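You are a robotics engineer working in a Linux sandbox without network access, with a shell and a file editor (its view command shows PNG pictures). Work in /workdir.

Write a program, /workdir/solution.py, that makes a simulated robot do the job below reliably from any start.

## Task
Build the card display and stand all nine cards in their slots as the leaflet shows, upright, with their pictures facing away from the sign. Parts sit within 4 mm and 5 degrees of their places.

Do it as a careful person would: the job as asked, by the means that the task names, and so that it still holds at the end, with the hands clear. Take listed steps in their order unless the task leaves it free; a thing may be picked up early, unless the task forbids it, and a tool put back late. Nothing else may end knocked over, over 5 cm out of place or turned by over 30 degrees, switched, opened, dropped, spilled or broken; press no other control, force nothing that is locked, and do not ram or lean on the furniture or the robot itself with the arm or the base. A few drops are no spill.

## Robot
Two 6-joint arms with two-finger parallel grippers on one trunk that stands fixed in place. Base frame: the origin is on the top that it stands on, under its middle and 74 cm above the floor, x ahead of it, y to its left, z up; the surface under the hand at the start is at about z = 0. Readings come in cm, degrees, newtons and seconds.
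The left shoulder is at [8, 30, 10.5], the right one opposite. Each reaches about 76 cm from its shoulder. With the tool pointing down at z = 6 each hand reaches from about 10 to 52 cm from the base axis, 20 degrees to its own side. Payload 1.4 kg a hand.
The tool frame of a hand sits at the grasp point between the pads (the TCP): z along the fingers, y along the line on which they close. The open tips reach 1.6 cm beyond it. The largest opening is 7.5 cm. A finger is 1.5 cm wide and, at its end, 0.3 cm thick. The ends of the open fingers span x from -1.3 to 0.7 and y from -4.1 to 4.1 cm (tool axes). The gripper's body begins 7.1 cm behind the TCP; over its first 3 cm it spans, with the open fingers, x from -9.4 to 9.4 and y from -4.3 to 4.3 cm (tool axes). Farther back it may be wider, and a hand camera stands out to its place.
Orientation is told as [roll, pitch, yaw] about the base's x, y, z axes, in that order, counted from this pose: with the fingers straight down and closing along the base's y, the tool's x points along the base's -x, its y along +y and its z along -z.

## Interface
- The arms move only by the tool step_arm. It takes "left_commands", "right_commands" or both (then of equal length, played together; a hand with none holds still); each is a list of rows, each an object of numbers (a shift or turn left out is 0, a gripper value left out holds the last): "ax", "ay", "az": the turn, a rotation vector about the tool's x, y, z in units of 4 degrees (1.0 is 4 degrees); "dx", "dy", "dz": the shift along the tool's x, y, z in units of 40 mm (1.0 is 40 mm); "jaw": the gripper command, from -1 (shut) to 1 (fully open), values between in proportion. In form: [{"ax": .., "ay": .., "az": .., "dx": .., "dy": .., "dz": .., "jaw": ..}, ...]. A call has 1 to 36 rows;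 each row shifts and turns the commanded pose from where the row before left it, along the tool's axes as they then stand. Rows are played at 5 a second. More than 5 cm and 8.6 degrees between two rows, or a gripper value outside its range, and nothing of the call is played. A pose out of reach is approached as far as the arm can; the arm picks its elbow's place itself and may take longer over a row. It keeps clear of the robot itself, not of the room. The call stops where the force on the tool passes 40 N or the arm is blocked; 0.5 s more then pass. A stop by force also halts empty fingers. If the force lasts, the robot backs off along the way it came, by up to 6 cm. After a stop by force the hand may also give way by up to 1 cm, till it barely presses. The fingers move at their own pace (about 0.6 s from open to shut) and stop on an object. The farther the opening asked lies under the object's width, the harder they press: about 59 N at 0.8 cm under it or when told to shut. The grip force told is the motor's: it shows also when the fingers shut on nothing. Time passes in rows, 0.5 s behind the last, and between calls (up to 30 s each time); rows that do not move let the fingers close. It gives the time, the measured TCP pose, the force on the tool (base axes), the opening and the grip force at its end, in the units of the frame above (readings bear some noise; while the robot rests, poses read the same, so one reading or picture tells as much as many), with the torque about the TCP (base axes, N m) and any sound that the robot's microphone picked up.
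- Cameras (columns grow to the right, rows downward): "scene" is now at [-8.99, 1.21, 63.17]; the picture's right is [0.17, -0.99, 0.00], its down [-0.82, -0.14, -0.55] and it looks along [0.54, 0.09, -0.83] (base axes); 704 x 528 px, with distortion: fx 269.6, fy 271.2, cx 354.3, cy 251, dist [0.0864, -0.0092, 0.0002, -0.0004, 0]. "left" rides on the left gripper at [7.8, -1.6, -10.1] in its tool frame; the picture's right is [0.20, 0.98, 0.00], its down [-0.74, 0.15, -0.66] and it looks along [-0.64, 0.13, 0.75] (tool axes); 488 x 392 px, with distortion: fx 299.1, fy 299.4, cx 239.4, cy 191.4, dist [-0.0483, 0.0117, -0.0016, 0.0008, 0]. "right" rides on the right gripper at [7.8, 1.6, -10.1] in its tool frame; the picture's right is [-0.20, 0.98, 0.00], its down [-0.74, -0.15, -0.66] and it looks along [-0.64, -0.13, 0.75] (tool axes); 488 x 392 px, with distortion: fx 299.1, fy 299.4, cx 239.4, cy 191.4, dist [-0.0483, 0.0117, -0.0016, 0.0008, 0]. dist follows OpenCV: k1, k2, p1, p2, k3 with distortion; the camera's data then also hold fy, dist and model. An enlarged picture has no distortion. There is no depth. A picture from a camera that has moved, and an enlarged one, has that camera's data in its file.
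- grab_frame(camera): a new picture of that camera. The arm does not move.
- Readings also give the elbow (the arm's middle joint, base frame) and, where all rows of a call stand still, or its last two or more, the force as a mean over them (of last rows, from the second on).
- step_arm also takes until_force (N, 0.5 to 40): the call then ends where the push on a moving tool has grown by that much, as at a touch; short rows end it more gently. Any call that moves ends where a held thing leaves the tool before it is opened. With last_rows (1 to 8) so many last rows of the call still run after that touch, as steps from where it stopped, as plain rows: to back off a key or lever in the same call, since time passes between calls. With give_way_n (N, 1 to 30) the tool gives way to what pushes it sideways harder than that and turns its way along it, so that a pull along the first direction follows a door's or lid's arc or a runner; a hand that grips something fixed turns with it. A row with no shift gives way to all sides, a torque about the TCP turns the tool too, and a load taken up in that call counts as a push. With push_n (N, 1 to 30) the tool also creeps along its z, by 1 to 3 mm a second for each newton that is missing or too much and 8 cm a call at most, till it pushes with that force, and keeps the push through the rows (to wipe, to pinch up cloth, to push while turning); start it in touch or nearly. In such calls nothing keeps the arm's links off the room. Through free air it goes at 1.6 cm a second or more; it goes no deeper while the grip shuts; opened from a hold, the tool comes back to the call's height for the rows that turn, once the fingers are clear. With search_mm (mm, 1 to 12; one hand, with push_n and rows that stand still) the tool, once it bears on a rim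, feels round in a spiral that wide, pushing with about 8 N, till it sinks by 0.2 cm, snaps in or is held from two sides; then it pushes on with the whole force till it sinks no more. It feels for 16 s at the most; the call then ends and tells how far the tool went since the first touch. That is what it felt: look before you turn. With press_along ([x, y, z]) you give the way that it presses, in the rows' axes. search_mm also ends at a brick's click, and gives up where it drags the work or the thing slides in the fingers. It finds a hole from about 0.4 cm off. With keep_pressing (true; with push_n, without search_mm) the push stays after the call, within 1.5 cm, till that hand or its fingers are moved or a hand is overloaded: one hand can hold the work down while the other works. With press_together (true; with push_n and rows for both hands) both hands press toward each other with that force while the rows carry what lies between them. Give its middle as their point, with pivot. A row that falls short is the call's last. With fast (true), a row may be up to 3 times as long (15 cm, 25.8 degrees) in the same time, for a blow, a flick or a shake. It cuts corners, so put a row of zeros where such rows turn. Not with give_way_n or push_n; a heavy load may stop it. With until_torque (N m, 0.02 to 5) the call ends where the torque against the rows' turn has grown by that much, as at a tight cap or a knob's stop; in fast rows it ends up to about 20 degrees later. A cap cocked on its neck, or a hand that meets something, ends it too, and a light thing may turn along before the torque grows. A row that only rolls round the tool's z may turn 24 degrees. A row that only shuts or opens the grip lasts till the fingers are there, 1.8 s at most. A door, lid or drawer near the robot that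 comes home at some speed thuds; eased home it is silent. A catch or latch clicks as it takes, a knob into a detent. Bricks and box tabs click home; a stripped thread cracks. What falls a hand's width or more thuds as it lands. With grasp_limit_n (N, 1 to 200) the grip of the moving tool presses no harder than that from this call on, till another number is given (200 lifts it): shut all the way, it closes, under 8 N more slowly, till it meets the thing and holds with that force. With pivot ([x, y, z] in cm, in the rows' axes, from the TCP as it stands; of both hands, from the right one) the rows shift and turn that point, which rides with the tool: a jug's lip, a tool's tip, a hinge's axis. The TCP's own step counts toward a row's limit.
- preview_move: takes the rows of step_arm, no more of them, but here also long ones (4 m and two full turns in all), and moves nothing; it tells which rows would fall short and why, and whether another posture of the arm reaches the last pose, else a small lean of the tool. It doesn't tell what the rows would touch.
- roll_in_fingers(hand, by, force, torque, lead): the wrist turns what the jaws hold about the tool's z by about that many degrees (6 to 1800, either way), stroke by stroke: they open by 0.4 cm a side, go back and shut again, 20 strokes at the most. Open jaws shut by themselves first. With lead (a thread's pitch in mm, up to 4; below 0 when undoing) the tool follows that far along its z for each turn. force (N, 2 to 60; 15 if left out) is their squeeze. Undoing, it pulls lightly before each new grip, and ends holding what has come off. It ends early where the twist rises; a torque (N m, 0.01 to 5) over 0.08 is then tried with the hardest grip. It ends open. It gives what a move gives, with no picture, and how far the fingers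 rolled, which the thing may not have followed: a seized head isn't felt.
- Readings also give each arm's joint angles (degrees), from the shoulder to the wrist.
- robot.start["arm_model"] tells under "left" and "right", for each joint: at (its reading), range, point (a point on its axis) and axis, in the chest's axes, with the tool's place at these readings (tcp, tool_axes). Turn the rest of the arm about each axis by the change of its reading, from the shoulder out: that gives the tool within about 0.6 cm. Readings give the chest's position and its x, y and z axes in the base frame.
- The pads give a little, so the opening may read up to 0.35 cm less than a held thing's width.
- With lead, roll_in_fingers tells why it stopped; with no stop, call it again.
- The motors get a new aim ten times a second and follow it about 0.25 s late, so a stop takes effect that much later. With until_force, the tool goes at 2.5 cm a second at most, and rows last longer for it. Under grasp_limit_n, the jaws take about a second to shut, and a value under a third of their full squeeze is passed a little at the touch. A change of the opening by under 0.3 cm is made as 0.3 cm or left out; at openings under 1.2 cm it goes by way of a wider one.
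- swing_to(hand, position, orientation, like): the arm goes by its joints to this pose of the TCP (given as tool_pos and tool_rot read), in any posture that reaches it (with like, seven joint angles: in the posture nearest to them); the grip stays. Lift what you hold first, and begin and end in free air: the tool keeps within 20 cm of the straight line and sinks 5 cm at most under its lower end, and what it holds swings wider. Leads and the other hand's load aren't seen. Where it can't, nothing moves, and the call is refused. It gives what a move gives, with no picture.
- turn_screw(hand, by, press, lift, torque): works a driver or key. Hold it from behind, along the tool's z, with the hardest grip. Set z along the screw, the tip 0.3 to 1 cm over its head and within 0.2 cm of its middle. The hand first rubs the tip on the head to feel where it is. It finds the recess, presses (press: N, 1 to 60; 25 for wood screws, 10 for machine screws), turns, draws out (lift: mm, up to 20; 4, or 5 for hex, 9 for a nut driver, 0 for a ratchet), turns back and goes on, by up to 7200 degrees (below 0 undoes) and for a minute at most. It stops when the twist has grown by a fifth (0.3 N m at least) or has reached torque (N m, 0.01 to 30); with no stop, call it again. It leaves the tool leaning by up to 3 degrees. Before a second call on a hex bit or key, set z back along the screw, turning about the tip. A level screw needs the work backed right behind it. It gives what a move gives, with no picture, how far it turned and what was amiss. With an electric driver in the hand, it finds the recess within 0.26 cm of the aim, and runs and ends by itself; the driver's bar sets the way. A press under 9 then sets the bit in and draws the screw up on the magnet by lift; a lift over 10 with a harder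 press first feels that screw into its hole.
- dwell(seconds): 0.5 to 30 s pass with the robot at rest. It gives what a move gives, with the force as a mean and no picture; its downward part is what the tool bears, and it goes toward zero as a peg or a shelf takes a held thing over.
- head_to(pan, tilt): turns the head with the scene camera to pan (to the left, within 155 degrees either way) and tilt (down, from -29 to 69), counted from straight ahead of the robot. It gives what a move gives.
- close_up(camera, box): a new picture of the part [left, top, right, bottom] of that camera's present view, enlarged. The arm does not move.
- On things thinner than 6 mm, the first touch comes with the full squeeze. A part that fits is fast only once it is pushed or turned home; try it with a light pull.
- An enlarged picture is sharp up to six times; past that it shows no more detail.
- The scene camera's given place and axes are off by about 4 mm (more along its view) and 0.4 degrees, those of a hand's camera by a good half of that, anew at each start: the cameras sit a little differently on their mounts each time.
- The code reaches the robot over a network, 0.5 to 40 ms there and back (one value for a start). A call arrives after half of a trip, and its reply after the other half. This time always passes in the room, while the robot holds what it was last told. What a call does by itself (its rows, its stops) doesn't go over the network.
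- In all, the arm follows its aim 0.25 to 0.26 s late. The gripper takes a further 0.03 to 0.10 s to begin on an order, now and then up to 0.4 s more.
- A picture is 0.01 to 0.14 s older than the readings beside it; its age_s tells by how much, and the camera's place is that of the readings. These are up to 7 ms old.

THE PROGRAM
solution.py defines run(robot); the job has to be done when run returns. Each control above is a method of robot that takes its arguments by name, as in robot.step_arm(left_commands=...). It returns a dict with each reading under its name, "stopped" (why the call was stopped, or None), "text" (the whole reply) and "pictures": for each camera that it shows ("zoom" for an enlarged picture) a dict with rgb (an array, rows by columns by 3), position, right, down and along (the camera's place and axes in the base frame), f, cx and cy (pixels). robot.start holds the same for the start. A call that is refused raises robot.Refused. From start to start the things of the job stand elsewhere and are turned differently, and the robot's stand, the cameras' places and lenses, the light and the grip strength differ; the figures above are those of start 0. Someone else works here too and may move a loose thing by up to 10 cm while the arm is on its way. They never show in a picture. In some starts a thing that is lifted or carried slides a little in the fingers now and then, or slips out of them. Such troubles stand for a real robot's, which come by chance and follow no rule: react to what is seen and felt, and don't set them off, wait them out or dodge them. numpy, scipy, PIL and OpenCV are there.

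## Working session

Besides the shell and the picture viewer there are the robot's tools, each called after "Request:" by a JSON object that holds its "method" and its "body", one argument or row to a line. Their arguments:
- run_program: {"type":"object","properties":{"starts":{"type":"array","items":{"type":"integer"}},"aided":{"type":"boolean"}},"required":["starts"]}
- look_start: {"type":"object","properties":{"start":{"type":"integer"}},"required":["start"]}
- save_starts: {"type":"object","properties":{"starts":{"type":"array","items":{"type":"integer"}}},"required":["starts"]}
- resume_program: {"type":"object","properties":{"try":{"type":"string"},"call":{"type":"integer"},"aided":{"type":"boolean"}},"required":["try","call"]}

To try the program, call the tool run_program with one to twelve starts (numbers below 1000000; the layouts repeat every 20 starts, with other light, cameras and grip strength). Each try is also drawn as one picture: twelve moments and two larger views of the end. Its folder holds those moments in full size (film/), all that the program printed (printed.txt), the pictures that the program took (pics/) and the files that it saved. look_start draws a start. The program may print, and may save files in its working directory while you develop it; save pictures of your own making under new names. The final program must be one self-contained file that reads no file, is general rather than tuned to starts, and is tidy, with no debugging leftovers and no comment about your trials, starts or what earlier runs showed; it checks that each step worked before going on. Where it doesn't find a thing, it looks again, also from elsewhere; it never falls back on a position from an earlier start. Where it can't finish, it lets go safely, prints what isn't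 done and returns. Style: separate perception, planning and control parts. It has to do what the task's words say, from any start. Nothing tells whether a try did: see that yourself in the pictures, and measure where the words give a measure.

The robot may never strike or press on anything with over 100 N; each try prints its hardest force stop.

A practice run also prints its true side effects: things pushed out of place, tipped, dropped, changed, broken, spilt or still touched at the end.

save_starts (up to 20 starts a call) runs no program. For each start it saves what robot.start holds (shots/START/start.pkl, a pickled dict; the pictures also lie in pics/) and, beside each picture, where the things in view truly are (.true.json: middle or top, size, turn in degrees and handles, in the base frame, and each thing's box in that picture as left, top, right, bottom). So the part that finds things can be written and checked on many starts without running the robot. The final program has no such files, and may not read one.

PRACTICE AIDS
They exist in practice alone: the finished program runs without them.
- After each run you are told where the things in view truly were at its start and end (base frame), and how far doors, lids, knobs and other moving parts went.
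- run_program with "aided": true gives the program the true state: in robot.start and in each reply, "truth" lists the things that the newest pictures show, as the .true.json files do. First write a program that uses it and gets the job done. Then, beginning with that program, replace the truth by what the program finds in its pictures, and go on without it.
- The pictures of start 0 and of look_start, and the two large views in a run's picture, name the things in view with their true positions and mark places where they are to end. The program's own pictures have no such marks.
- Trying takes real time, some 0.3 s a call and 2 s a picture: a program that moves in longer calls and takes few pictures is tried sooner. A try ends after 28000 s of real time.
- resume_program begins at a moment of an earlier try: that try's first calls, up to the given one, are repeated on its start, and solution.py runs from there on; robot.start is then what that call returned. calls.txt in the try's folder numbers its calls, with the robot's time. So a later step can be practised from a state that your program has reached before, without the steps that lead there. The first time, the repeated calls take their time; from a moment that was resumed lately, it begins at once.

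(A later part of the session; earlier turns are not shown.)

Request:
{"method": "run_program", "body": {
  "starts": [199,200,201,202,203,204,205,206,207,208,209,210]
}}

```text
start 199: the program ran to its end; ended at 1943 s after 1003 calls; force stops 0; side effects: none; picture: runs/074_start199/film.png
truly, at the start (base frame, cm): display base middle [46.3, -8.0, 2.5], turned 140.0 degrees; stepped side middle [22.6, 22.3, 6.2], turned 135.0 degrees; sign post middle [10.3, 9.4, 10.5], turned 135.0 degrees; stepped side middle [19.7, 25.1, 6.2], turned 135.0 degrees; sign post middle [10.5, 15.6, 10.5], turned 135.0 degrees; display sign middle [59.8, -23.7, 2.8], turned -135.0 degrees; card shelf middle [73.3, -37.3, 1.3], turned -135.0 degrees; red tree card middle [24.7, 15.1, 5.0], turned 135.0 degrees; blue star card middle [29.1, 7.0, 5.0], turned 135.0 degrees; yellow bauble card middle [17.1, 7.5, 5.0], turned 135.0 degrees; card shelf middle [68.7, -32.6, 1.3], turned -135.0 degrees; green heart card middle [36.7, 14.6, 5.0], turned 135.0 degrees; pink snowman card middle [28.6, 18.9, 5.0], turned 135.0 degrees; purple wreath card middle [32.9, 10.8, 5.0], turned 135.0 degrees; card shelf middle [64.0, -27.9, 1.3], turned -135.0 degrees; orange gift card middle [25.2, 3.2, 5.0], turned 135.0 degrees
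truly, at the end (base frame, cm): display base middle [40.7, -14.3, 2.5], turned 56.0 degrees; stepped side middle [48.9, -5.4, 6.3], turned 56.0 degrees; sign post middle [39.1, -3.0, 12.2], turned 41.0 degrees; stepped side middle [35.3, -25.2, 6.3], turned 56.0 degrees; sign post middle [29.6, -17.1, 12.2], turned 1.0 degrees; display sign middle [34.4, -10.1, 21.9], turned 56.0 degrees; card shelf middle [38.4, -12.7, 10.8], turned -124.0 degrees; red tree card middle [41.7, -23.8, 8.7], turned 56.0 degrees; blue star card middle [45.9, -17.7, 8.7], turned 56.0 degrees; yellow bauble card middle [50.0, -11.6, 8.7], turned 56.0 degrees; card shelf middle [42.1, -15.2, 7.8], turned -125.0 degrees; green heart card middle [38.1, -21.2, 11.7], turned 55.0 degrees; pink snowman card middle [42.2, -15.1, 11.7], turned 55.0 degrees; purple wreath card middle [46.4, -9.2, 11.7], turned 55.0 degrees; card shelf middle [45.8, -17.8, 4.8], turned -124.0 degrees; orange gift card middle [34.4, -18.7, 14.7], turned 56.0 degrees
The display is built and all nine cards stand in it.

start 200: the program ran to its end; ended at 2165 s after 1191 calls; force stops 0; side effects: none; picture: runs/074_start200/film.png
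truly, at the start (base frame, cm): display base middle [45.8, -7.0, 2.5], turned -123.0 degrees; stepped side middle [22.7, 22.2, 6.2], turned 135.0 degrees; stepped side middle [19.9, 25.1, 6.2], turned 135.0 degrees; display sign middle [61.2, -25.2, 2.8], turned -127.0 degrees; card shelf middle [76.5, -36.7, 1.3], turned -127.0 degrees; red tree card middle [24.9, 15.1, 5.0], turned 135.0 degrees; blue star card middle [29.3, 7.0, 5.0], turned 135.0 degrees; yellow bauble card middle [17.3, 7.4, 5.0], turned 135.0 degrees; card shelf middle [71.3, -32.8, 1.3], turned -127.0 degrees; green heart card middle [36.9, 14.7, 5.0], turned 135.0 degrees; pink snowman card middle [28.8, 18.9, 5.0], turned 135.0 degrees; purple wreath card middle [33.1, 10.8, 5.0], turned 135.0 degrees; card shelf middle [66.0, -28.8, 1.3], turned -127.0 degrees; orange gift card middle [25.5, 3.2, 5.0], turned 135.0 degrees; teal snowflake card middle [21.1, 11.3, 5.0], turned 135.0 degrees; black candle card middle [21.7, -0.7, 5.0], turned 135.0 degrees
truly, at the end (base frame, cm): display base middle [41.0, -15.5, 2.5], turned 52.0 degrees; stepped side middle [49.9, -7.2, 6.3], turned 51.0 degrees; sign post middle [40.4, -4.2, 12.2], turned 95.0 degrees; stepped side middle [34.9, -26.0, 6.3], turned 51.0 degrees; sign post middle [29.7, -17.4, 12.2], turned 92.0 degrees; display sign middle [35.0, -10.7, 21.9], turned 51.0 degrees; card shelf middle [38.8, -13.8, 10.8], turned -129.0 degrees; red tree card middle [41.5, -25.0, 8.7], turned 51.0 degrees; blue star card middle [45.9, -19.4, 8.7], turned 52.0 degrees; yellow bauble card middle [50.4, -13.7, 8.7], turned 52.0 degrees; card shelf middle [42.4, -16.6, 7.8], turned -128.0 degrees; green heart card middle [37.9, -22.2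, 11.7], turned 52.0 degrees; pink snowman card middle [42.4, -16.6, 11.7], turned 52.0 degrees; purple wreath card middle [46.8, -10.9, 11.7], turned 52.0 degrees; card shelf middle [45.9, -19.4, 4.8], turned -128.0 degrees; orange gift card middle [34.3, -19.4, 14.7], turned 51.0 degrees
The display is built and all nine cards stand in it.

start 201: the program ran to its end; ended at 1991 s after 1000 calls; force stops 0; side effects: none; picture: runs/074_start201/film.png
truly, at the start (base frame, cm): display base middle [43.4, -8.4, 2.5], turned 133.0 degrees; stepped side middle [22.6, 22.3, 6.2], turned 135.0 degrees; sign post middle [10.3, 9.4, 10.5], turned 135.0 degrees; stepped side middle [19.7, 25.1, 6.2], turned 135.0 degrees; sign post middle [10.5, 15.6, 10.5], turned 135.0 degrees; display sign middle [61.3, -20.8, 2.8], turned -138.0 degrees; card shelf middle [74.3, -35.0, 1.3], turned -138.0 degrees; red tree card middle [24.7, 15.1, 5.0], turned 135.0 degrees; blue star card middle [29.1, 7.0, 5.0], turned 135.0 degrees; yellow bauble card middle [17.1, 7.5, 5.0], turned 135.0 degrees; card shelf middle [69.8, -30.1, 1.3], turned -138.0 degrees; green heart card middle [36.7, 14.6, 5.0], turned 135.0 degrees; pink snowman card middle [28.6, 18.9, 5.0], turned 135.0 degrees; purple wreath card middle [32.9, 10.8, 5.0], turned 135.0 degrees; card shelf middle [65.4, -25.2, 1.3], turned -138.0 degrees; orange gift card middle [25.2, 3.2, 5.0], turned 135.0 degrees
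truly, at the end (base frame, cm): display base middle [40.0, -14.3, 2.5], turned 54.0 degrees; stepped side middle [34.4, -25.1, 6.3], turned 54.0 degrees; sign post middle [38.9, -3.0, 12.2], turned 98.0 degrees; stepped side middle [48.5, -5.7, 6.3], turned 54.0 degrees; sign post middle [28.9, -16.8, 12.2], turned 80.0 degrees; display sign middle [33.9, -9.9, 21.9], turned 54.0 degrees; card shelf middle [37.9, -12.7, 10.8], turned -126.0 degrees; red tree card middle [40.8, -23.8, 8.7], turned 54.0 degrees; blue star card middle [45.2, -18.0, 8.7], turned 54.0 degrees; yellow bauble card middle [49.5, -12.0, 8.7], turned 54.0 degrees; card shelf middle [41.5, -15.3, 7.8], turned -126.0 degrees; green heart card middle [37.3, -21.3, 11.7], turned 54.0 degrees; pink snowman card middle [41.6, -15.4, 11.7], turned 54.0 degrees; purple wreath card middle [45.9, -9.4, 11.7], turned 54.0 degrees; card shelf middle [45.1, -18.0, 4.8], turned -126.0 degrees; orange gift card middle [33.6, -18.5, 14.7], turned 54.0 degrees
The display is built and all nine cards stand in it.

start 202: the program ran to its end; ended at 2524 s after 1266 calls; force stops 0; side effects: none; picture: runs/074_start202/film.png
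truly, at the start (base frame, cm): display base middle [42.0, -10.4, 2.5], turned 139.0 degrees; stepped side middle [22.6, 22.3, 6.2], turned 135.0 degrees; sign post middle [10.3, 9.4, 10.5], turned 135.0 degrees; stepped side middle [19.7, 25.1, 6.2], turned 135.0 degrees; sign post middle [10.5, 15.6, 10.5], turned 135.0 degrees; display sign middle [61.3, -21.2, 2.8], turned -140.0 degrees; card shelf middle [73.7, -35.9, 1.3], turned -140.0 degrees; red tree card middle [24.7, 15.1, 5.0], turned 135.0 degrees; blue star card middle [29.1, 7.0, 5.0], turned 135.0 degrees; yellow bauble card middle [17.1, 7.5, 5.0], turned 135.0 degrees; card shelf middle [69.4, -30.8, 1.3], turned -140.0 degrees; green heart card middle [36.7, 14.6, 5.0], turned 135.0 degrees; pink snowman card middle [28.6, 18.9, 5.0], turned 135.0 degrees; purple wreath card middle [32.9, 10.8, 5.0], turned 135.0 degrees; card shelf middle [65.2, -25.8, 1.3], turned -140.0 degrees; orange gift card middle [25.2, 3.2, 5.0], turned 135.0 degrees
truly, at the end (base frame, cm): display base middle [40.2, -15.9, 2.5], turned 53.0 degrees; stepped side middle [34.4, -26.6, 6.3], turned 53.0 degrees; sign post middle [39.3, -4.6, 12.2], turned 36.0 degrees; stepped side middle [48.9, -7.4, 6.3], turned 53.0 degrees; sign post middle [29.0, -18.1, 12.2], turned -9.0 degrees; display sign middle [34.2, -11.3, 21.9], turned 53.0 degrees; card shelf middle [38.1, -14.2, 10.8], turned -127.0 degrees; red tree card middle [40.7, -25.5, 8.7], turned 53.0 degrees; blue star card middle [45.2, -19.7, 8.7], turned 52.0 degrees; yellow bauble card middle [49.7, -13.9, 8.7], turned 53.0 degrees; card shelf middle [41.6, -17.0, 7.8], turned -127.0 degrees; green heart card middle [37.3, -22.7, 11.7], turned 53.0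 degrees; pink snowman card middle [41.7, -17.0, 11.7], turned 53.0 degrees; purple wreath card middle [46.1, -11.1, 11.7], turned 53.0 degrees; card shelf middle [45.2, -19.7, 4.8], turned -128.0 degrees; orange gift card middle [33.5, -20.0, 14.7], turned 53.0 degrees
The display is built and all nine cards stand in it.

start 203: the program ran to its end; ended at 2046 s after 1045 calls; force stops 0; side effects: none; picture: runs/074_start203/film.png
truly, at the start (base frame, cm): display base middle [43.7, -9.5, 2.5], turned 136.0 degrees; stepped side middle [22.2, 22.7, 6.2], turned 141.0 degrees; sign post middle [11.3, 8.7, 10.5], turned 141.0 degrees; stepped side middle [19.1, 25.3, 6.2], turned 141.0 degrees; sign post middle [10.9, 14.9, 10.5], turned 141.0 degrees; display sign middle [59.2, -23.2, 2.8], turned -131.0 degrees; card shelf middle [73.7, -35.9, 1.3], turned -131.0 degrees; red tree card middle [25.1, 15.9, 5.0], turned 141.0 degrees; blue star card middle [30.2, 8.2, 5.0], turned 141.0 degrees; yellow bauble card middle [18.3, 7.5, 5.0], turned 141.0 degrees; card shelf middle [68.7, -31.6, 1.3], turned -131.0 degrees; green heart card middle [37.1, 16.6, 5.0], turned 141.0 degrees; pink snowman card middle [28.5, 20.1, 5.0], turned 141.0 degrees; purple wreath card middle [33.7, 12.4, 5.0], turned 141.0 degrees; card shelf middle [63.7, -27.2, 1.3], turned -131.0 degrees; orange gift card middle [26.8, 4.0, 5.0], turned 141.0 degrees
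truly, at the end (base frame, cm): display base middle [40.9, -16.1, 2.5], turned 53.0 degrees; stepped side middle [35.0, -26.7, 6.3], turned 53.0 degrees; sign post middle [40.0, -4.8, 12.2], turned 35.0 degrees; stepped side middle [49.6, -7.6, 6.3], turned 53.0 degrees; sign post middle [29.7, -18.3, 12.2], turned 23.0 degrees; display sign middle [34.9, -11.6, 21.9], turned 53.0 degrees; card shelf middle [38.8, -14.4, 10.8], turned -127.0 degrees; red tree card middle [41.5, -25.7, 8.7], turned 53.0 degrees; blue star card middle [46.0, -19.8, 8.7], turned 53.0 degrees; yellow bauble card middle [50.3, -14.2, 8.7], turned 52.0 degrees; card shelf middle [42.3, -17.1, 7.8], turned -127.0 degrees; green heart card middle [38.0, -22.9, 11.7], turned 53.0 degrees; pink snowman card middle [42.3, -17.2, 11.7], turned 53.0 degrees; purple wreath card middle [46.7, -11.3, 11.7], turned 53.0 degrees; card shelf middle [45.9, -19.9, 4.8], turned -127.0 degrees; orange gift card middle [34.4, -20.2, 14.7], turned 52.0 degrees
The display is built and all nine cards stand in it.

start 204: the program ran to its end; ended at 2167 s after 1119 calls; force stops 0; side effects: none; picture: runs/074_start204/film.png
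truly, at the start (base frame, cm): display base middle [45.9, -8.6, 2.5], turned 25.0 degrees; stepped side middle [22.6, 22.3, 6.2], turned 135.0 degrees; sign post middle [10.3, 9.4, 10.5], turned 135.0 degrees; stepped side middle [19.7, 25.1, 6.2], turned 135.0 degrees; sign post middle [10.5, 15.6, 10.5], turned 135.0 degrees; display sign middle [60.7, -23.0, 2.8], turned -138.0 degrees; card shelf middle [73.5, -37.3, 1.3], turned -138.0 degrees; red tree card middle [24.7, 15.1, 5.0], turned 135.0 degrees; blue star card middle [29.1, 7.0, 5.0], turned 135.0 degrees; yellow bauble card middle [17.1, 7.5, 5.0], turned 135.0 degrees; card shelf middle [69.1, -32.3, 1.3], turned -138.0 degrees; green heart card middle [36.7, 14.6, 5.0], turned 135.0 degrees; pink snowman card middle [28.6, 18.9, 5.0], turned 135.0 degrees; purple wreath card middle [32.9, 10.8, 5.0], turned 135.0 degrees; card shelf middle [64.7, -27.4, 1.3], turned -138.0 degrees; orange gift card middle [25.2, 3.2, 5.0], turned 135.0 degrees
truly, at the end (base frame, cm): display base middle [41.4, -16.2, 2.5], turned 50.0 degrees; stepped side middle [35.0, -26.5, 6.3], turned 50.0 degrees; sign post middle [41.0, -4.8, 12.2], turned 93.0 degrees; stepped side middle [50.4, -8.1, 6.3], turned 50.0 degrees; sign post middle [30.1, -17.8, 12.2], turned 83.0 degrees; display sign middle [35.5, -11.2, 21.9], turned 50.0 degrees; card shelf middle [39.3, -14.3, 10.8], turned -130.0 degrees; red tree card middle [41.5, -25.7, 8.7], turned 50.0 degrees; blue star card middle [46.3, -20.1, 8.7], turned 50.0 degrees; yellow bauble card middle [50.9, -14.5, 8.7], turned 50.0 degrees; card shelf middle [42.6, -17.3, 7.8], turned -130.0 degrees; green heart card middle [37.7, -22.8, 11.7], turned 50.0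 degrees; pink snowman card middle [42.6, -17.3, 11.7], turned 51.0 degrees; purple wreath card middle [47.3, -11.7, 11.7], turned 50.0 degrees; card shelf middle [46.2, -20.1, 4.8], turned -130.0 degrees; orange gift card middle [34.5, -19.7, 14.7], turned 50.0 degrees
The display is built and all nine cards stand in it.

start 205: the program ran to its end; ended at 1991 s after 985 calls; force stops 0; side effects: none; picture: runs/074_start205/film.png
truly, at the start (base frame, cm): display base middle [43.1, -9.2, 2.5], turned 136.0 degrees; stepped side middle [22.6, 22.3, 6.2], turned 135.0 degrees; sign post middle [10.3, 9.4, 10.5], turned 135.0 degrees; stepped side middle [19.7, 25.1, 6.2], turned 135.0 degrees; sign post middle [10.5, 15.6, 10.5], turned 135.0 degrees; display sign middle [59.7, -22.3, 2.8], turned -138.0 degrees; card shelf middle [72.5, -36.6, 1.3], turned -138.0 degrees; red tree card middle [24.7, 15.1, 5.0], turned 135.0 degrees; blue star card middle [29.1, 7.0, 5.0], turned 135.0 degrees; yellow bauble card middle [17.1, 7.5, 5.0], turned 135.0 degrees; card shelf middle [68.1, -31.7, 1.3], turned -138.0 degrees; green heart card middle [36.7, 14.6, 5.0], turned 135.0 degrees; pink snowman card middle [28.6, 18.9, 5.0], turned 135.0 degrees; purple wreath card middle [32.9, 10.8, 5.0], turned 135.0 degrees; card shelf middle [63.7, -26.7, 1.3], turned -138.0 degrees; orange gift card middle [25.2, 3.2, 5.0], turned 135.0 degrees
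truly, at the end (base frame, cm): display base middle [41.0, -16.0, 2.5], turned 52.0 degrees; stepped side middle [35.0, -26.6, 6.3], turned 52.0 degrees; sign post middle [40.2, -4.7, 12.2], turned 52.0 degrees; stepped side middle [49.7, -7.6, 6.3], turned 52.0 degrees; sign post middle [29.8, -18.1, 12.2], turned 84.0 degrees; display sign middle [35.0, -11.3, 21.9], turned 52.0 degrees; card shelf middle [38.9, -14.3, 10.8], turned -127.0 degrees; red tree card middle [41.6, -25.5, 8.7], turned 52.0 degrees; blue star card middle [46.1, -19.8, 8.7], turned 52.0 degrees; yellow bauble card middle [50.6, -14.0, 8.7], turned 52.0 degrees; card shelf middle [42.5, -17.1, 7.8], turned -128.0 degrees; green heart card middle [38.1, -22.8, 11.7], turned 52.0 degrees; pink snowman card middle [42.6, -17.0, 11.7], turned 52.0 degrees; purple wreath card middle [46.9, -11.3, 11.7], turned 52.0 degrees; card shelf middle [46.0, -19.8, 4.8], turned -128.0 degrees; orange gift card middle [34.5, -20.0, 14.7], turned 53.0 degrees
The display is built and all nine cards stand in it.

start 206: the program ran to its end; ended at 2059 s after 1062 calls; force stops 0; side effects: none; picture: runs/074_start206/film.png
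truly, at the start (base frame, cm): display base middle [46.1, -7.5, 2.5], turned 125.0 degrees; stepped side middle [22.6, 22.3, 6.2], turned 135.0 degrees; sign post middle [10.3, 9.4, 10.5], turned 135.0 degrees; stepped side middle [19.7, 25.1, 6.2], turned 135.0 degrees; sign post middle [10.5, 15.6, 10.5], turned 135.0 degrees; display sign middle [62.5, -23.4, 2.8], turned -142.0 degrees; card shelf middle [74.4, -38.5, 1.3], turned -142.0 degrees; red tree card middle [24.7, 15.1, 5.0], turned 135.0 degrees; blue star card middle [29.1, 7.0, 5.0], turned 135.0 degrees; yellow bauble card middle [17.1, 7.5, 5.0], turned 135.0 degrees; card shelf middle [70.3, -33.3, 1.3], turned -142.0 degrees; green heart card middle [36.7, 14.6, 5.0], turned 135.0 degrees; pink snowman card middle [28.6, 18.9, 5.0], turned 135.0 degrees; purple wreath card middle [32.9, 10.8, 5.0], turned 135.0 degrees; card shelf middle [66.2, -28.1, 1.3], turned -142.0 degrees; orange gift card middle [25.2, 3.2, 5.0], turned 135.0 degrees
truly, at the end (base frame, cm): display base middle [40.6, -15.9, 2.5], turned 53.0 degrees; stepped side middle [34.8, -26.6, 6.3], turned 53.0 degrees; sign post middle [39.7, -4.5, 12.2], turned 24.0 degrees; stepped side middle [49.3, -7.4, 6.3], turned 53.0 degrees; sign post middle [29.5, -18.1, 12.2], turned 82.0 degrees; display sign middle [34.5, -11.3, 21.9], turned 53.0 degrees; card shelf middle [38.4, -14.2, 10.8], turned -127.0 degrees; red tree card middle [41.2, -25.6, 8.7], turned 53.0 degrees; blue star card middle [45.6, -19.6, 8.7], turned 53.0 degrees; yellow bauble card middle [50.0, -13.8, 8.7], turned 53.0 degrees; card shelf middle [42.1, -16.9, 7.8], turned -127.0 degrees; green heart card middle [37.8, -22.7, 11.7], turned 53.0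 degrees; pink snowman card middle [42.2, -16.9, 11.7], turned 53.0 degrees; purple wreath card middle [46.5, -11.1, 11.7], turned 53.0 degrees; card shelf middle [45.6, -19.6, 4.8], turned -127.0 degrees; orange gift card middle [34.1, -19.9, 14.7], turned 53.0 degrees
The display is built and all nine cards stand in it.

start 207: the program ran to its end; ended at 2060 s after 1059 calls; force stops 0; side effects: none; picture: runs/074_start207/film.png
truly, at the start (base frame, cm): display base middle [45.6, -6.1, 2.5], turned 59.0 degrees; stepped side middle [22.6, 22.3, 6.2], turned 135.0 degrees; sign post middle [10.3, 9.4, 10.5], turned 135.0 degrees; stepped side middle [19.7, 25.1, 6.2], turned 135.0 degrees; sign post middle [10.5, 15.6, 10.5], turned 135.0 degrees; display sign middle [61.1, -24.7, 2.8], turned -136.0 degrees; card shelf middle [74.5, -38.5, 1.3], turned -136.0 degrees; red tree card middle [24.7, 15.1, 5.0], turned 135.0 degrees; blue star card middle [29.1, 7.0, 5.0], turned 135.0 degrees; yellow bauble card middle [17.1, 7.5, 5.0], turned 135.0 degrees; card shelf middle [69.9, -33.7, 1.3], turned -136.0 degrees; green heart card middle [36.7, 14.6, 5.0], turned 135.0 degrees; pink snowman card middle [28.6, 18.9, 5.0], turned 135.0 degrees; purple wreath card middle [32.9, 10.8, 5.0], turned 135.0 degrees; card shelf middle [65.3, -29.0, 1.3], turned -136.0 degrees; orange gift card middle [25.2, 3.2, 5.0], turned 135.0 degrees
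truly, at the end (base frame, cm): display base middle [40.6, -11.8, 2.5], turned 58.0 degrees; stepped side middle [48.4, -2.6, 6.3], turned 58.0 degrees; sign post middle [38.7, -0.6, 12.2], turned 101.0 degrees; stepped side middle [35.7, -22.9, 6.3], turned 58.0 degrees; sign post middle [29.6, -15.0, 12.2], turned 25.0 degrees; display sign middle [34.2, -7.8, 21.9], turned 58.0 degrees; card shelf middle [38.3, -10.3, 10.8], turned -122.0 degrees; red tree card middle [42.1, -21.3, 8.7], turned 58.0 degrees; blue star card middle [46.0, -15.1, 8.7], turned 58.0 degrees; yellow bauble card middle [49.8, -9.0, 8.7], turned 58.0 degrees; card shelf middle [42.1, -12.7, 7.8], turned -122.0 degrees; green heart card middle [38.5, -18.9, 11.7], turned 58.0 degrees; pink snowman card middle [42.2, -12.6, 11.7], turned 59.0 degrees; purple wreath card middle [46.1, -6.4, 11.7], turned 58.0 degrees; card shelf middle [45.9, -15.1, 4.8], turned -122.0 degrees; orange gift card middle [34.3, -16.6, 14.7], turned 58.0 degrees
The display is built and all nine cards stand in it.

start 208: the program ran to its end; ended at 2560 s after 1475 calls; force stops 0; side effects: none; picture: runs/074_start208/film.png
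truly, at the start (base frame, cm): display base middle [43.1, -10.7, 2.5], turned 129.0 degrees; stepped side middle [22.6, 22.3, 6.2], turned 135.0 degrees; sign post middle [10.3, 9.4, 10.5], turned 135.0 degrees; stepped side middle [19.7, 25.1, 6.2], turned 135.0 degrees; sign post middle [10.5, 15.6, 10.5], turned 135.0 degrees; display sign middle [58.7, -24.0, 2.8], turned -135.0 degrees; card shelf middle [72.3, -37.5, 1.3], turned -135.0 degrees; red tree card middle [24.7, 15.1, 5.0], turned 135.0 degrees; blue star card middle [29.1, 7.0, 5.0], turned 135.0 degrees; yellow bauble card middle [17.1, 7.5, 5.0], turned 135.0 degrees; card shelf middle [67.7, -32.9, 1.3], turned -135.0 degrees; green heart card middle [36.7, 14.6, 5.0], turned 135.0 degrees; pink snowman card middle [28.6, 18.9, 5.0], turned 135.0 degrees; purple wreath card middle [32.9, 10.8, 5.0], turned 135.0 degrees; card shelf middle [63.0, -28.2, 1.3], turned -135.0 degrees; orange gift card middle [25.2, 3.2, 5.0], turned 135.0 degrees
truly, at the end (base frame, cm): display base middle [39.9, -11.7, 2.5], turned 60.0 degrees; stepped side middle [47.4, -2.1, 6.3], turned 60.0 degrees; sign post middle [37.5, -0.6, 12.2], turned 58.0 degrees; stepped side middle [35.5, -23.0, 6.3], turned 60.0 degrees; sign post middle [29.0, -15.3, 12.2], turned 28.0 degrees; display sign middle [33.3, -7.9, 21.9], turned 60.0 degrees; card shelf middle [37.5, -10.4, 10.8], turned -120.0 degrees; red tree card middle [41.9, -21.0, 8.7], turned 60.0 degrees; blue star card middle [45.5, -14.7, 8.7], turned 60.0 degrees; yellow bauble card middle [49.1, -8.4, 8.7], turned 60.0 degrees; card shelf middle [41.4, -12.5, 7.8], turned -120.0 degrees; green heart card middle [37.8, -18.8, 11.7], turned 60.0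 degrees; pink snowman card middle [41.5, -12.4, 11.7], turned 60.0 degrees; purple wreath card middle [45.1, -6.2, 11.7], turned 60.0 degrees; card shelf middle [45.4, -14.8, 4.8], turned -120.0 degrees; orange gift card middle [33.9, -16.7, 14.7], turned 60.0 degrees
The display is built and all nine cards stand in it.

start 209: the program ran to its end; ended at 2086 s after 1143 calls; force stops 0; side effects: none; picture: runs/074_start209/film.png
truly, at the start (base frame, cm): display base middle [46.9, -6.6, 2.5], turned 58.0 degrees; stepped side middle [23.1, 22.0, 6.2], turned 138.0 degrees; sign post middle [11.5, 8.5, 10.5], turned 138.0 degrees; stepped side middle [20.2, 24.7, 6.2], turned 138.0 degrees; sign post middle [11.5, 14.7, 10.5], turned 138.0 degrees; display sign middle [62.1, -22.3, 2.8], turned -143.0 degrees; card shelf middle [73.7, -37.6, 1.3], turned -143.0 degrees; red tree card middle [25.7, 14.9, 5.0], turned 138.0 degrees; blue star card middle [30.4, 7.0, 5.0], turned 138.0 degrees; yellow bauble card middle [18.4, 6.9, 5.0], turned 138.0 degrees; card shelf middle [69.7, -32.3, 1.3], turned -143.0 degrees; green heart card middle [37.6, 15.1, 5.0], turned 138.0 degrees; pink snowman card middle [29.3, 19.0, 5.0], turned 138.0 degrees; purple wreath card middle [34.0, 11.1, 5.0], turned 138.0 degrees; card shelf middle [65.7, -27.1, 1.3], turned -143.0 degrees; orange gift card middle [26.8, 3.0, 5.0], turned 138.0 degrees
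truly, at the end (base frame, cm): display base middle [40.8, -16.2, 2.5], turned 51.0 degrees; stepped side middle [49.7, -8.0, 6.3], turned 51.0 degrees; sign post middle [40.3, -4.8, 12.2], turned 95.0 degrees; stepped side middle [34.6, -26.7, 6.3], turned 51.0 degrees; sign post middle [29.6, -18.1, 12.2], turned 21.0 degrees; display sign middle [34.9, -11.5, 21.9], turned 51.0 degrees; card shelf middle [38.6, -14.4, 10.8], turned -129.0 degrees; red tree card middle [41.2, -25.8, 8.7], turned 51.0 degrees; blue star card middle [45.5, -20.2, 8.7], turned 51.0 degrees; yellow bauble card middle [50.1, -14.4, 8.7], turned 51.0 degrees; card shelf middle [42.1, -17.3, 7.8], turned -129.0 degrees; green heart card middle [37.4, -23.0, 11.7], turned 51.0 degrees; pink snowman card middle [42.2, -17.2, 11.7], turned 51.0 degrees; purple wreath card middle [46.6, -11.6, 11.7], turned 52.0 degrees; card shelf middle [45.6, -20.1, 4.8], turned -129.0 degrees; orange gift card middle [34.0, -20.2, 14.7], turned 51.0 degrees
The display is built and all nine cards stand in it.

start 210: the program ran to its end; ended at 2044 s after 1084 calls; force stops 0; side effects: none; picture: runs/074_start210/film.png
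truly, at the start (base frame, cm): display base middle [42.6, -9.6, 2.5], turned 130.0 degrees; stepped side middle [22.6, 22.3, 6.2], turned 135.0 degrees; sign post middle [10.3, 9.4, 10.5], turned 135.0 degrees; stepped side middle [19.7, 25.1, 6.2], turned 135.0 degrees; sign post middle [10.5, 15.6, 10.5], turned 135.0 degrees; display sign middle [61.5, -22.4, 2.8], turned -142.0 degrees; card shelf middle [73.4, -37.5, 1.3], turned -142.0 degrees; red tree card middle [24.7, 15.1, 5.0], turned 135.0 degrees; blue star card middle [29.1, 7.0, 5.0], turned 135.0 degrees; yellow bauble card middle [17.1, 7.5, 5.0], turned 135.0 degrees; card shelf middle [69.3, -32.3, 1.3], turned -142.0 degrees; green heart card middle [36.7, 14.6, 5.0], turned 135.0 degrees; pink snowman card middle [28.6, 18.9, 5.0], turned 135.0 degrees; purple wreath card middle [32.9, 10.8, 5.0], turned 135.0 degrees; card shelf middle [65.2, -27.1, 1.3], turned -142.0 degrees; orange gift card middle [25.2, 3.2, 5.0], turned 135.0 degrees
truly, at the end (base frame, cm): display base middle [40.0, -15.3, 2.5], turned 55.0 degrees; stepped side middle [48.3, -6.5, 6.3], turned 55.0 degrees; sign post middle [38.6, -4.0, 12.2], turned 40.0 degrees; stepped side middle [34.5, -26.1, 6.3], turned 55.0 degrees; sign post middle [28.9, -17.9, 12.2], turned -5.0 degrees; display sign middle [33.8, -10.9, 21.9], turned 55.0 degrees; card shelf middle [37.8, -13.7, 10.8], turned -125.0 degrees; red tree card middle [40.7, -24.9, 8.7], turned 55.0 degrees; blue star card middle [45.1, -18.9, 8.7], turned 55.0 degrees; yellow bauble card middle [49.2, -12.8, 8.7], turned 55.0 degrees; card shelf middle [41.5, -16.3, 7.8], turned -125.0 degrees; green heart card middle [37.3, -22.2, 11.7], turned 55.0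 degrees; pink snowman card middle [41.7, -16.3, 11.7], turned 55.0 degrees; purple wreath card middle [45.7, -10.3, 11.7], turned 55.0 degrees; card shelf middle [45.1, -18.9, 4.8], turned -125.0 degrees; orange gift card middle [33.6, -19.6, 14.7], turned 55.0 degrees
The display is built and all nine cards stand in it.
```

```bash
cd /workdir; ls runs/074_start208 | head -20; ls runs/074_start208/film | head -20
```

```text
calls.txt
film
film.png
pics
printed.txt
solution.py
00_0s.png
01_59s.png
02_138s.png
03_232s.png
04_372s.png
05_568s.png
06_880s.png
07_1088s.png
08_1352s.png
09_1663s.png
10_2153s.png
11_2560s.png
```

View /workdir/runs/074_start208/film.png

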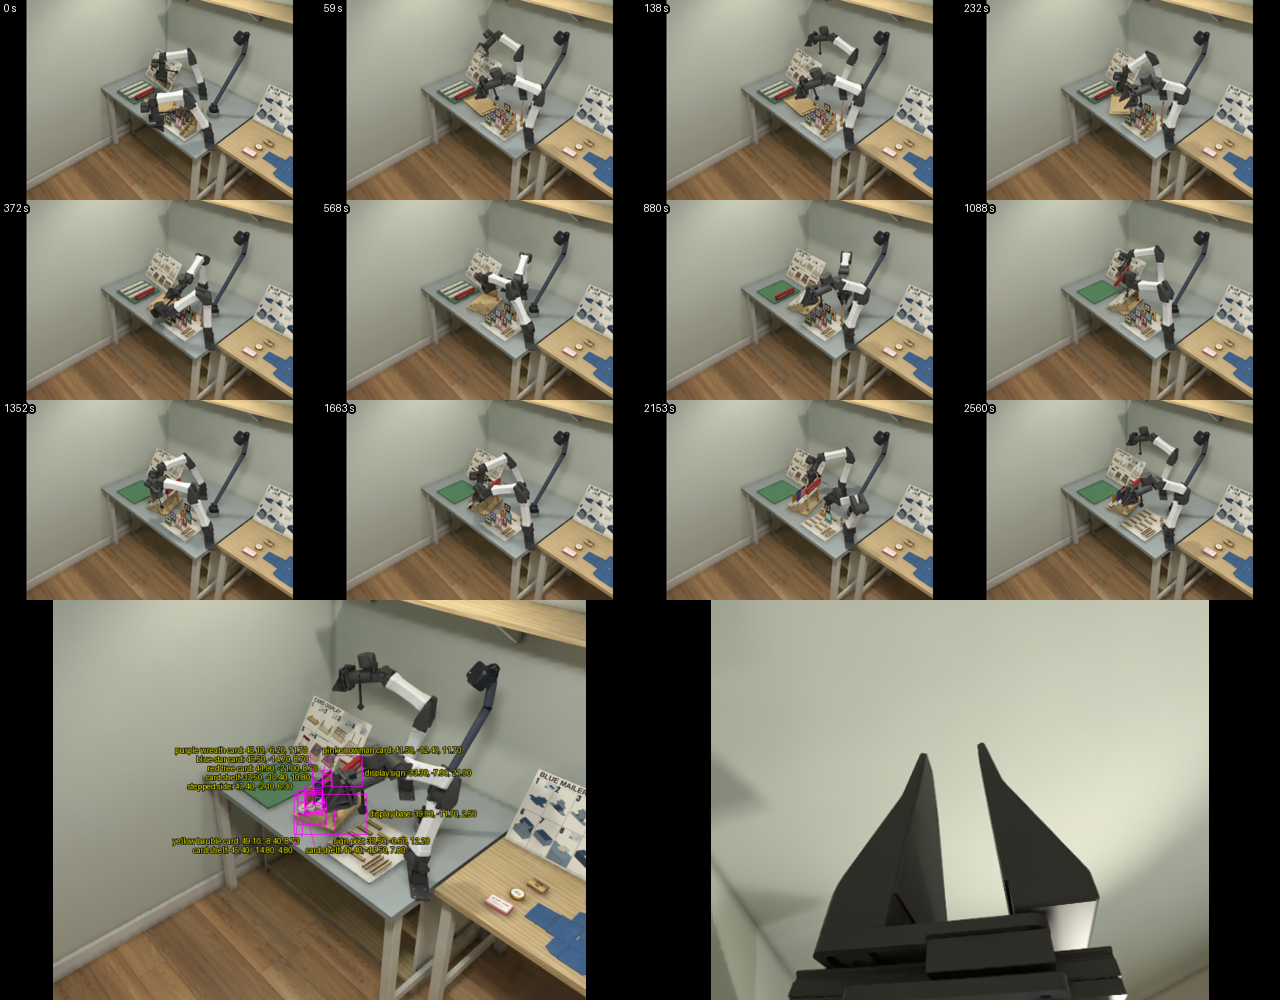

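```bash
cd /workdir && cat > dev/t130.py <<'E'
import numpy as np
# base x,y,yaw ; sides; posts; sign; shelves; cards r,b,y,g,p,pu,o
D={
199:([40.7,-14.3,56],[(48.9,-5.4),(35.3,-25.2)],[(39.1,-3.0),(29.6,-17.1)],(34.4,-10.1),[(45.8,-17.8),(42.1,-15.2),(38.4,-12.7)],[(41.7,-23.8),(45.9,-17.7),(50.0,-11.6),(38.1,-21.2),(42.2,-15.1),(46.4,-9.2),(34.4,-18.7)]),
200:([41.0,-15.5,51.6],[(49.9,-7.2),(34.9,-26.0)],[(40.4,-4.2),(29.7,-17.4)],(35.0,-10.7),[(45.9,-19.4),(42.4,-16.6),(38.8,-13.8)],[(41.5,-25.0),(45.9,-19.4),(50.4,-13.7),(37.9,-22.2),(42.4,-16.6),(46.8,-10.9),(34.3,-19.4)]),
201:([40.0,-14.3,54],[(48.5,-5.7),(34.4,-25.1)],[(38.9,-3.0),(28.9,-16.8)],(33.9,-9.9),[(45.1,-18.0),(41.5,-15.3),(37.9,-12.7)],[(40.8,-23.8),(45.2,-18.0),(49.5,-12.0),(37.3,-21.3),(41.6,-15.4),(45.9,-9.4),(33.6,-18.5)]),
202:([40.2,-15.9,53],[(48.9,-7.4),(34.4,-26.6)],[(39.3,-4.6),(29.0,-18.1)],(34.2,-11.3),[(45.2,-19.7),(41.6,-17.0),(38.1,-14.2)],[(40.7,-25.5),(45.2,-19.7),(49.7,-13.9),(37.3,-22.7),(41.7,-17.0),(46.1,-11.1),(33.5,-20.0)]),
203:([40.9,-16.1,53],[(49.6,-7.6),(35.0,-26.7)],[(40.0,-4.8),(29.7,-18.3)],(34.9,-11.6),[(45.9,-19.9),(42.3,-17.1),(38.8,-14.4)],[(41.5,-25.7),(46.0,-19.8),(50.3,-14.2),(38.0,-22.9),(42.3,-17.2),(46.7,-11.3),(34.4,-20.2)]),
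204:([41.4,-16.2,50],[(50.4,-8.1),(35.0,-26.5)],[(41.0,-4.8),(30.1,-17.8)],(35.5,-11.2),[(46.2,-20.1),(42.6,-17.3),(39.3,-14.3)],[(41.5,-25.7),(46.3,-20.1),(50.9,-14.5),(37.7,-22.8),(42.6,-17.3),(47.3,-11.7),(34.5,-19.7)]),
205:([41.0,-16.0,52],[(49.7,-7.6),(35.0,-26.6)],[(40.2,-4.7),(29.8,-18.1)],(35.0,-11.3),[(46.0,-19.8),(42.5,-17.1),(38.9,-14.3)],[(41.6,-25.5),(46.1,-19.8),(50.6,-14.0),(38.1,-22.8),(42.6,-17.0),(46.9,-11.3),(34.5,-20.0)]),
206:([40.6,-15.9,53],[(49.3,-7.4),(34.8,-26.6)],[(39.7,-4.5),(29.5,-18.1)],(34.5,-11.3),[(45.6,-19.6),(42.1,-16.9),(38.4,-14.2)],[(41.2,-25.6),(45.6,-19.6),(50.0,-13.8),(37.8,-22.7),(42.2,-16.9),(46.5,-11.1),(34.1,-19.9)]),
207:([40.6,-11.8,58],[(48.4,-2.6),(35.7,-22.9)],[(38.7,-0.6),(29.6,-15.0)],(34.2,-7.8),[(45.9,-15.1),(42.1,-12.7),(38.3,-10.3)],[(42.1,-21.3),(46.0,-15.1),(49.8,-9.0),(38.5,-18.9),(42.2,-12.6),(46.1,-6.4),(34.3,-16.6)]),
208:([39.9,-11.7,60],[(47.4,-2.1),(35.5,-23.0)],[(37.5,-0.6),(29.0,-15.3)],(33.3,-7.9),[(45.4,-14.8),(41.4,-12.5),(37.5,-10.4)],[(41.9,-21.0),(45.5,-14.7),(49.1,-8.4),(37.8,-18.8),(41.5,-12.4),(45.1,-6.2),(33.9,-16.7)]),
209:([40.8,-16.2,51],[(49.7,-8.0),(34.6,-26.7)],[(40.3,-4.8),(29.6,-18.1)],(34.9,-11.5),[(45.6,-20.1),(42.1,-17.3),(38.6,-14.4)],[(41.2,-25.8),(45.5,-20.2),(50.1,-14.4),(37.4,-23.0),(42.2,-17.2),(46.6,-11.6),(34.0,-20.2)]),
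210:([40.0,-15.3,55],[(48.3,-6.5),(34.5,-26.1)],[(38.6,-4.0),(28.9,-17.9)],(33.8,-10.9),[(45.1,-18.9),(41.5,-16.3),(37.8,-13.7)],[(40.7,-24.9),(45.1,-18.9),(49.2,-12.8),(37.3,-22.2),(41.7,-16.3),(45.7,-10.3),(33.6,-19.6)]),
}
nom=np.array([(12,-1.7),(-12,-1.7),(8.5,7.6),(-8.5,7.6),(0,7.6),(0,-6.2),(0,-1.7),(0,2.8)]+[(x,y) for y in(-6.22,-1.72,2.78) for x in(-7.3,0,7.3)][:7])
names='sR sL pR pL sign sh0 sh1 sh2 red blue yel green pink purp orange'.split()
for k,(b,s,p,g,sh,c) in D.items():
    a=np.radians(b[2]);R=np.array([[np.cos(a),np.sin(a)],[-np.sin(a),np.cos(a)]])
    L=(np.array(s+p+[g]+sh+c)-b[:2])@R.T
    e=np.linalg.norm(L-nom,axis=1)
    print(k,'max %.2f'%e.max(),names[e.argmax()],np.round((L-nom)[e.argmax()],2))
E
python3 dev/t130.py; for s in 199 204 208; do ls runs/074_start$s/pics | grep png | tail -4; done; cat runs/074_start20[28]/printed.txt
```

```text
199 max 0.19 purp [ 0.12 -0.15]
200 max 0.18 red [ 0.17 -0.07]
201 max 0.23 pink [ 0.05 -0.22]
202 max 0.16 yel [ 0.01 -0.16]
203 max 0.19 yel [-0.13 -0.14]
204 max 0.34 green [-0.13  0.31]
205 max 0.25 pink [ 0.2  -0.16]
206 max 0.23 green [ 0.18 -0.14]
207 max 0.31 green [ 0.17 -0.26]
208 max 0.29 red [ 0.25 -0.16]
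209 max 0.16 red [ 0.09 -0.13]
210 max 0.29 pink [ 0.16 -0.25]
979_right.png
983_right.png
986_zoom.png
987_zoom.png
985_right.png
988_right.png
992_zoom.png
993_zoom.png
981_right.png
984_zoom.png
985_right.png
987_zoom.png
The display is built and all nine cards stand in it.
The display is built and all nine cards stand in it.
```

```bash
cd /workdir && for s in 199 204 207 208; do ls runs/074_start$s/pics | grep png | sort -n | tail -8 | tr '\n' ' '; echo; done; cat dev/sheet.py | head -20
```

```text
1049_zoom.png 1051_zoom.png 1053_zoom.png 1054_zoom.png 1056_zoom.png 1058_zoom.png 1060_zoom.png 1062_zoom.png 
1167_zoom.png 1169_zoom.png 1171_zoom.png 1173_zoom.png 1175_zoom.png 1177_zoom.png 1179_zoom.png 1181_zoom.png 
1103_zoom.png 1106_zoom.png 1109_zoom.png 1111_right.png 1114_zoom.png 1116_zoom.png 1118_zoom.png 1120_zoom.png 
1525_zoom.png 1527_zoom.png 1528_zoom.png 1530_zoom.png 1533_zoom.png 1535_zoom.png 1538_zoom.png 1540_zoom.png 
import sys,cv2,numpy as np
def sheet(files,out,cols=3,scale=1.0):
    ims=[cv2.imread(f) for f in files]
    ims=[cv2.resize(i,None,fx=scale,fy=scale,interpolation=cv2.INTER_AREA if scale<1 else cv2.INTER_CUBIC) for i in ims]
    h=max(i.shape[0] for i in ims);w=max(i.shape[1] for i in ims)
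    rows=(len(ims)+cols-1)//cols
    S=np.zeros((rows*h,cols*w,3),np.uint8)
    for k,(i,f) in enumerate(zip(ims,files)):
        r,c=divmod(k,cols);S[r*h:r*h+i.shape[0],c*w:c*w+i.shape[1]]=i
        cv2.putText(S,f[-30:],(c*w+3,r*h+14),0,0.45,(0,255,255),1)
    cv2.imwrite(out,S)
if __name__=='__main__':
    sheet(sys.argv[4:],sys.argv[1],int(sys.argv[2]),float(sys.argv[3]))
```

```bash
cd /workdir && f=""; for s in 199 202 204 205 207 208; do for p in $(ls runs/074_start$s/pics | grep -E "(right|left).png" | sort -n | tail -2); do f="$f runs/074_start$s/pics/$p"; done; done; python3 dev/sheet.py view/a.png 4 0.8 $f
```

```text
(no output)
```

View /workdir/view/a.png

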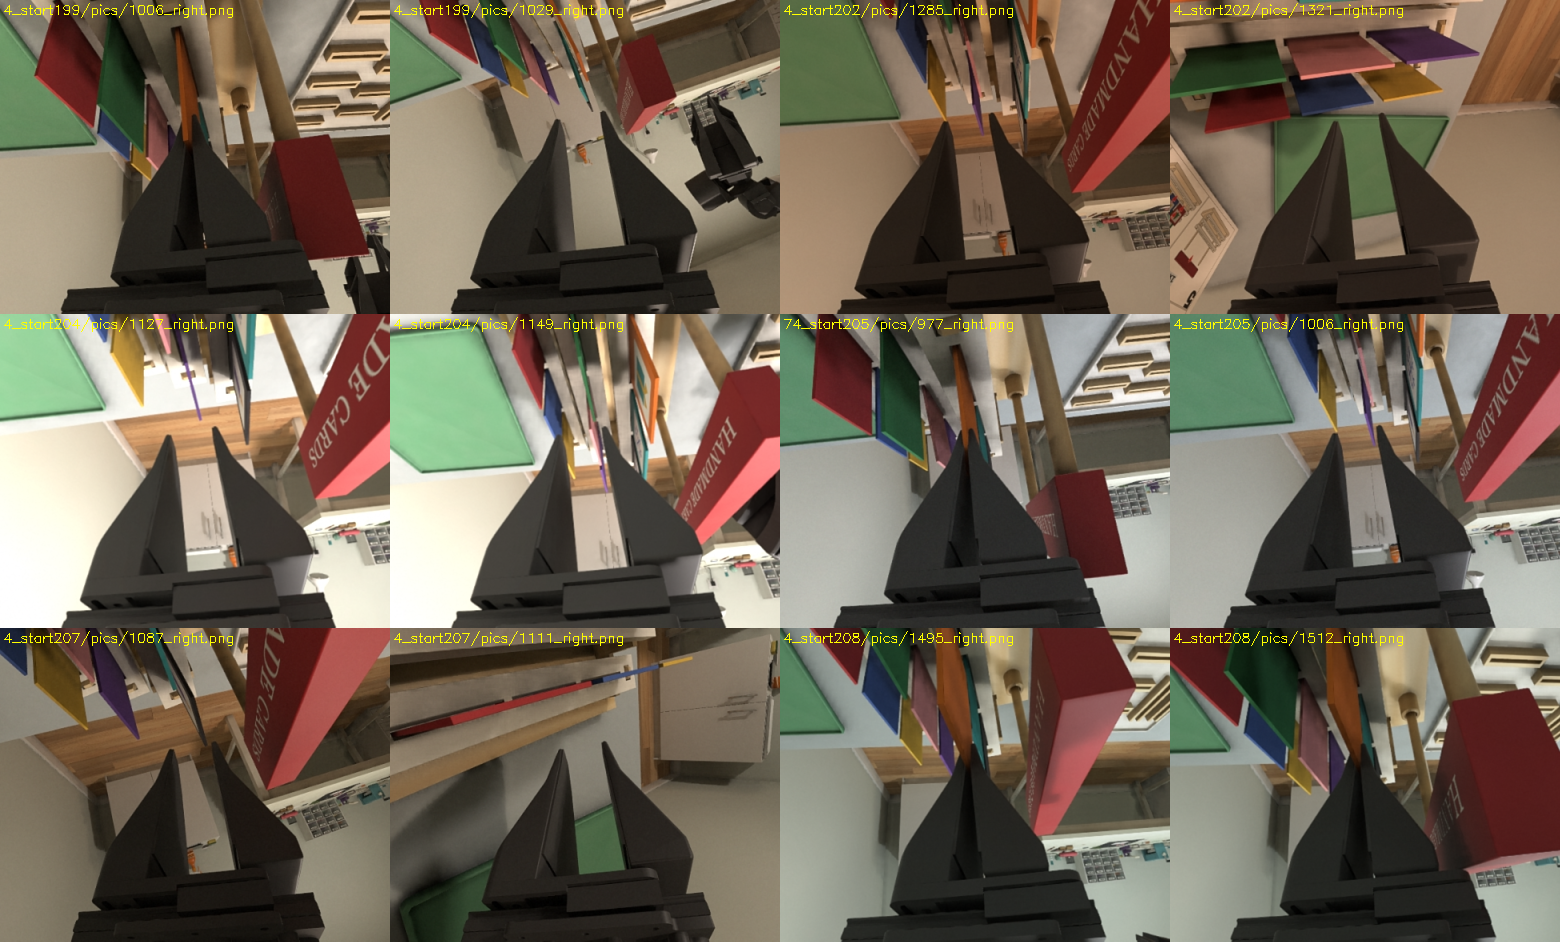

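```bash
cd /workdir && sed -n 1,60p solution.py; grep -nEi "start [0-9]|trial|earlier run|debug|TODO|XXX|layout" solution.py | head; python3 -m pyflakes solution.py 2>/dev/null | head; cat src/80_job.py | wc -l
```

```text
"""Build the card display and stand the nine cards in it.

The program has these parts, in this order:
  geometry    rigid motions
  kit         the shapes of the parts, and the leaflet's plan
  kinematics  the arms and the room that they take
  perception  a filter that fits the shapes to the edges in the hand cameras' pictures,
              and so learns both where the parts are and how the arms' readings err
  planning    grasps, viewpoints and paths that keep clear of everything
  control     joint moves that make up for the joints' friction
  task        the steps of the leaflet, each checked before the next

Lengths are in cm. Joint angles are in degrees, other angles in radians.
"""
import itertools

import cv2
import numpy as np
from scipy import ndimage
from scipy.optimize import linear_sum_assignment, linprog
from scipy.spatial import ConvexHull
from scipy.spatial.transform import Rotation


# ======================================================================================
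# Geometry
# ======================================================================================

DEG = np.pi / 180
X, Y, Z = np.eye(3)


def unit(v):
    return v / np.maximum(np.linalg.norm(v, axis=-1, keepdims=True), 1e-12)


def pose(position=(0, 0, 0), turn=(0, 0, 0)):
    """The 4x4 pose with this position and rotation vector; either may be a stack."""
    position, turn = np.broadcast_arrays(np.asarray(position, float), np.asarray(turn, float))
    result = np.zeros(position.shape[:-1] + (4, 4))
    rotations = Rotation.from_rotvec(turn.reshape(-1, 3).copy()).as_matrix()
    result[..., :3, :3] = rotations.reshape(turn.shape + (3,))
    result[..., :3, 3] = position
    result[..., 3, 3] = 1
    return result


def from_axes(x, y, z, position):
    columns = np.stack(np.broadcast_arrays(x, y, z, position), -1)
    result = np.zeros(columns.shape[:-2] + (4, 4))
    result[..., :3, :] = columns
    result[..., 3, 3] = 1
    return result


def inverse(p):
    return np.linalg.inv(p)


def transform(p, points):
229
```

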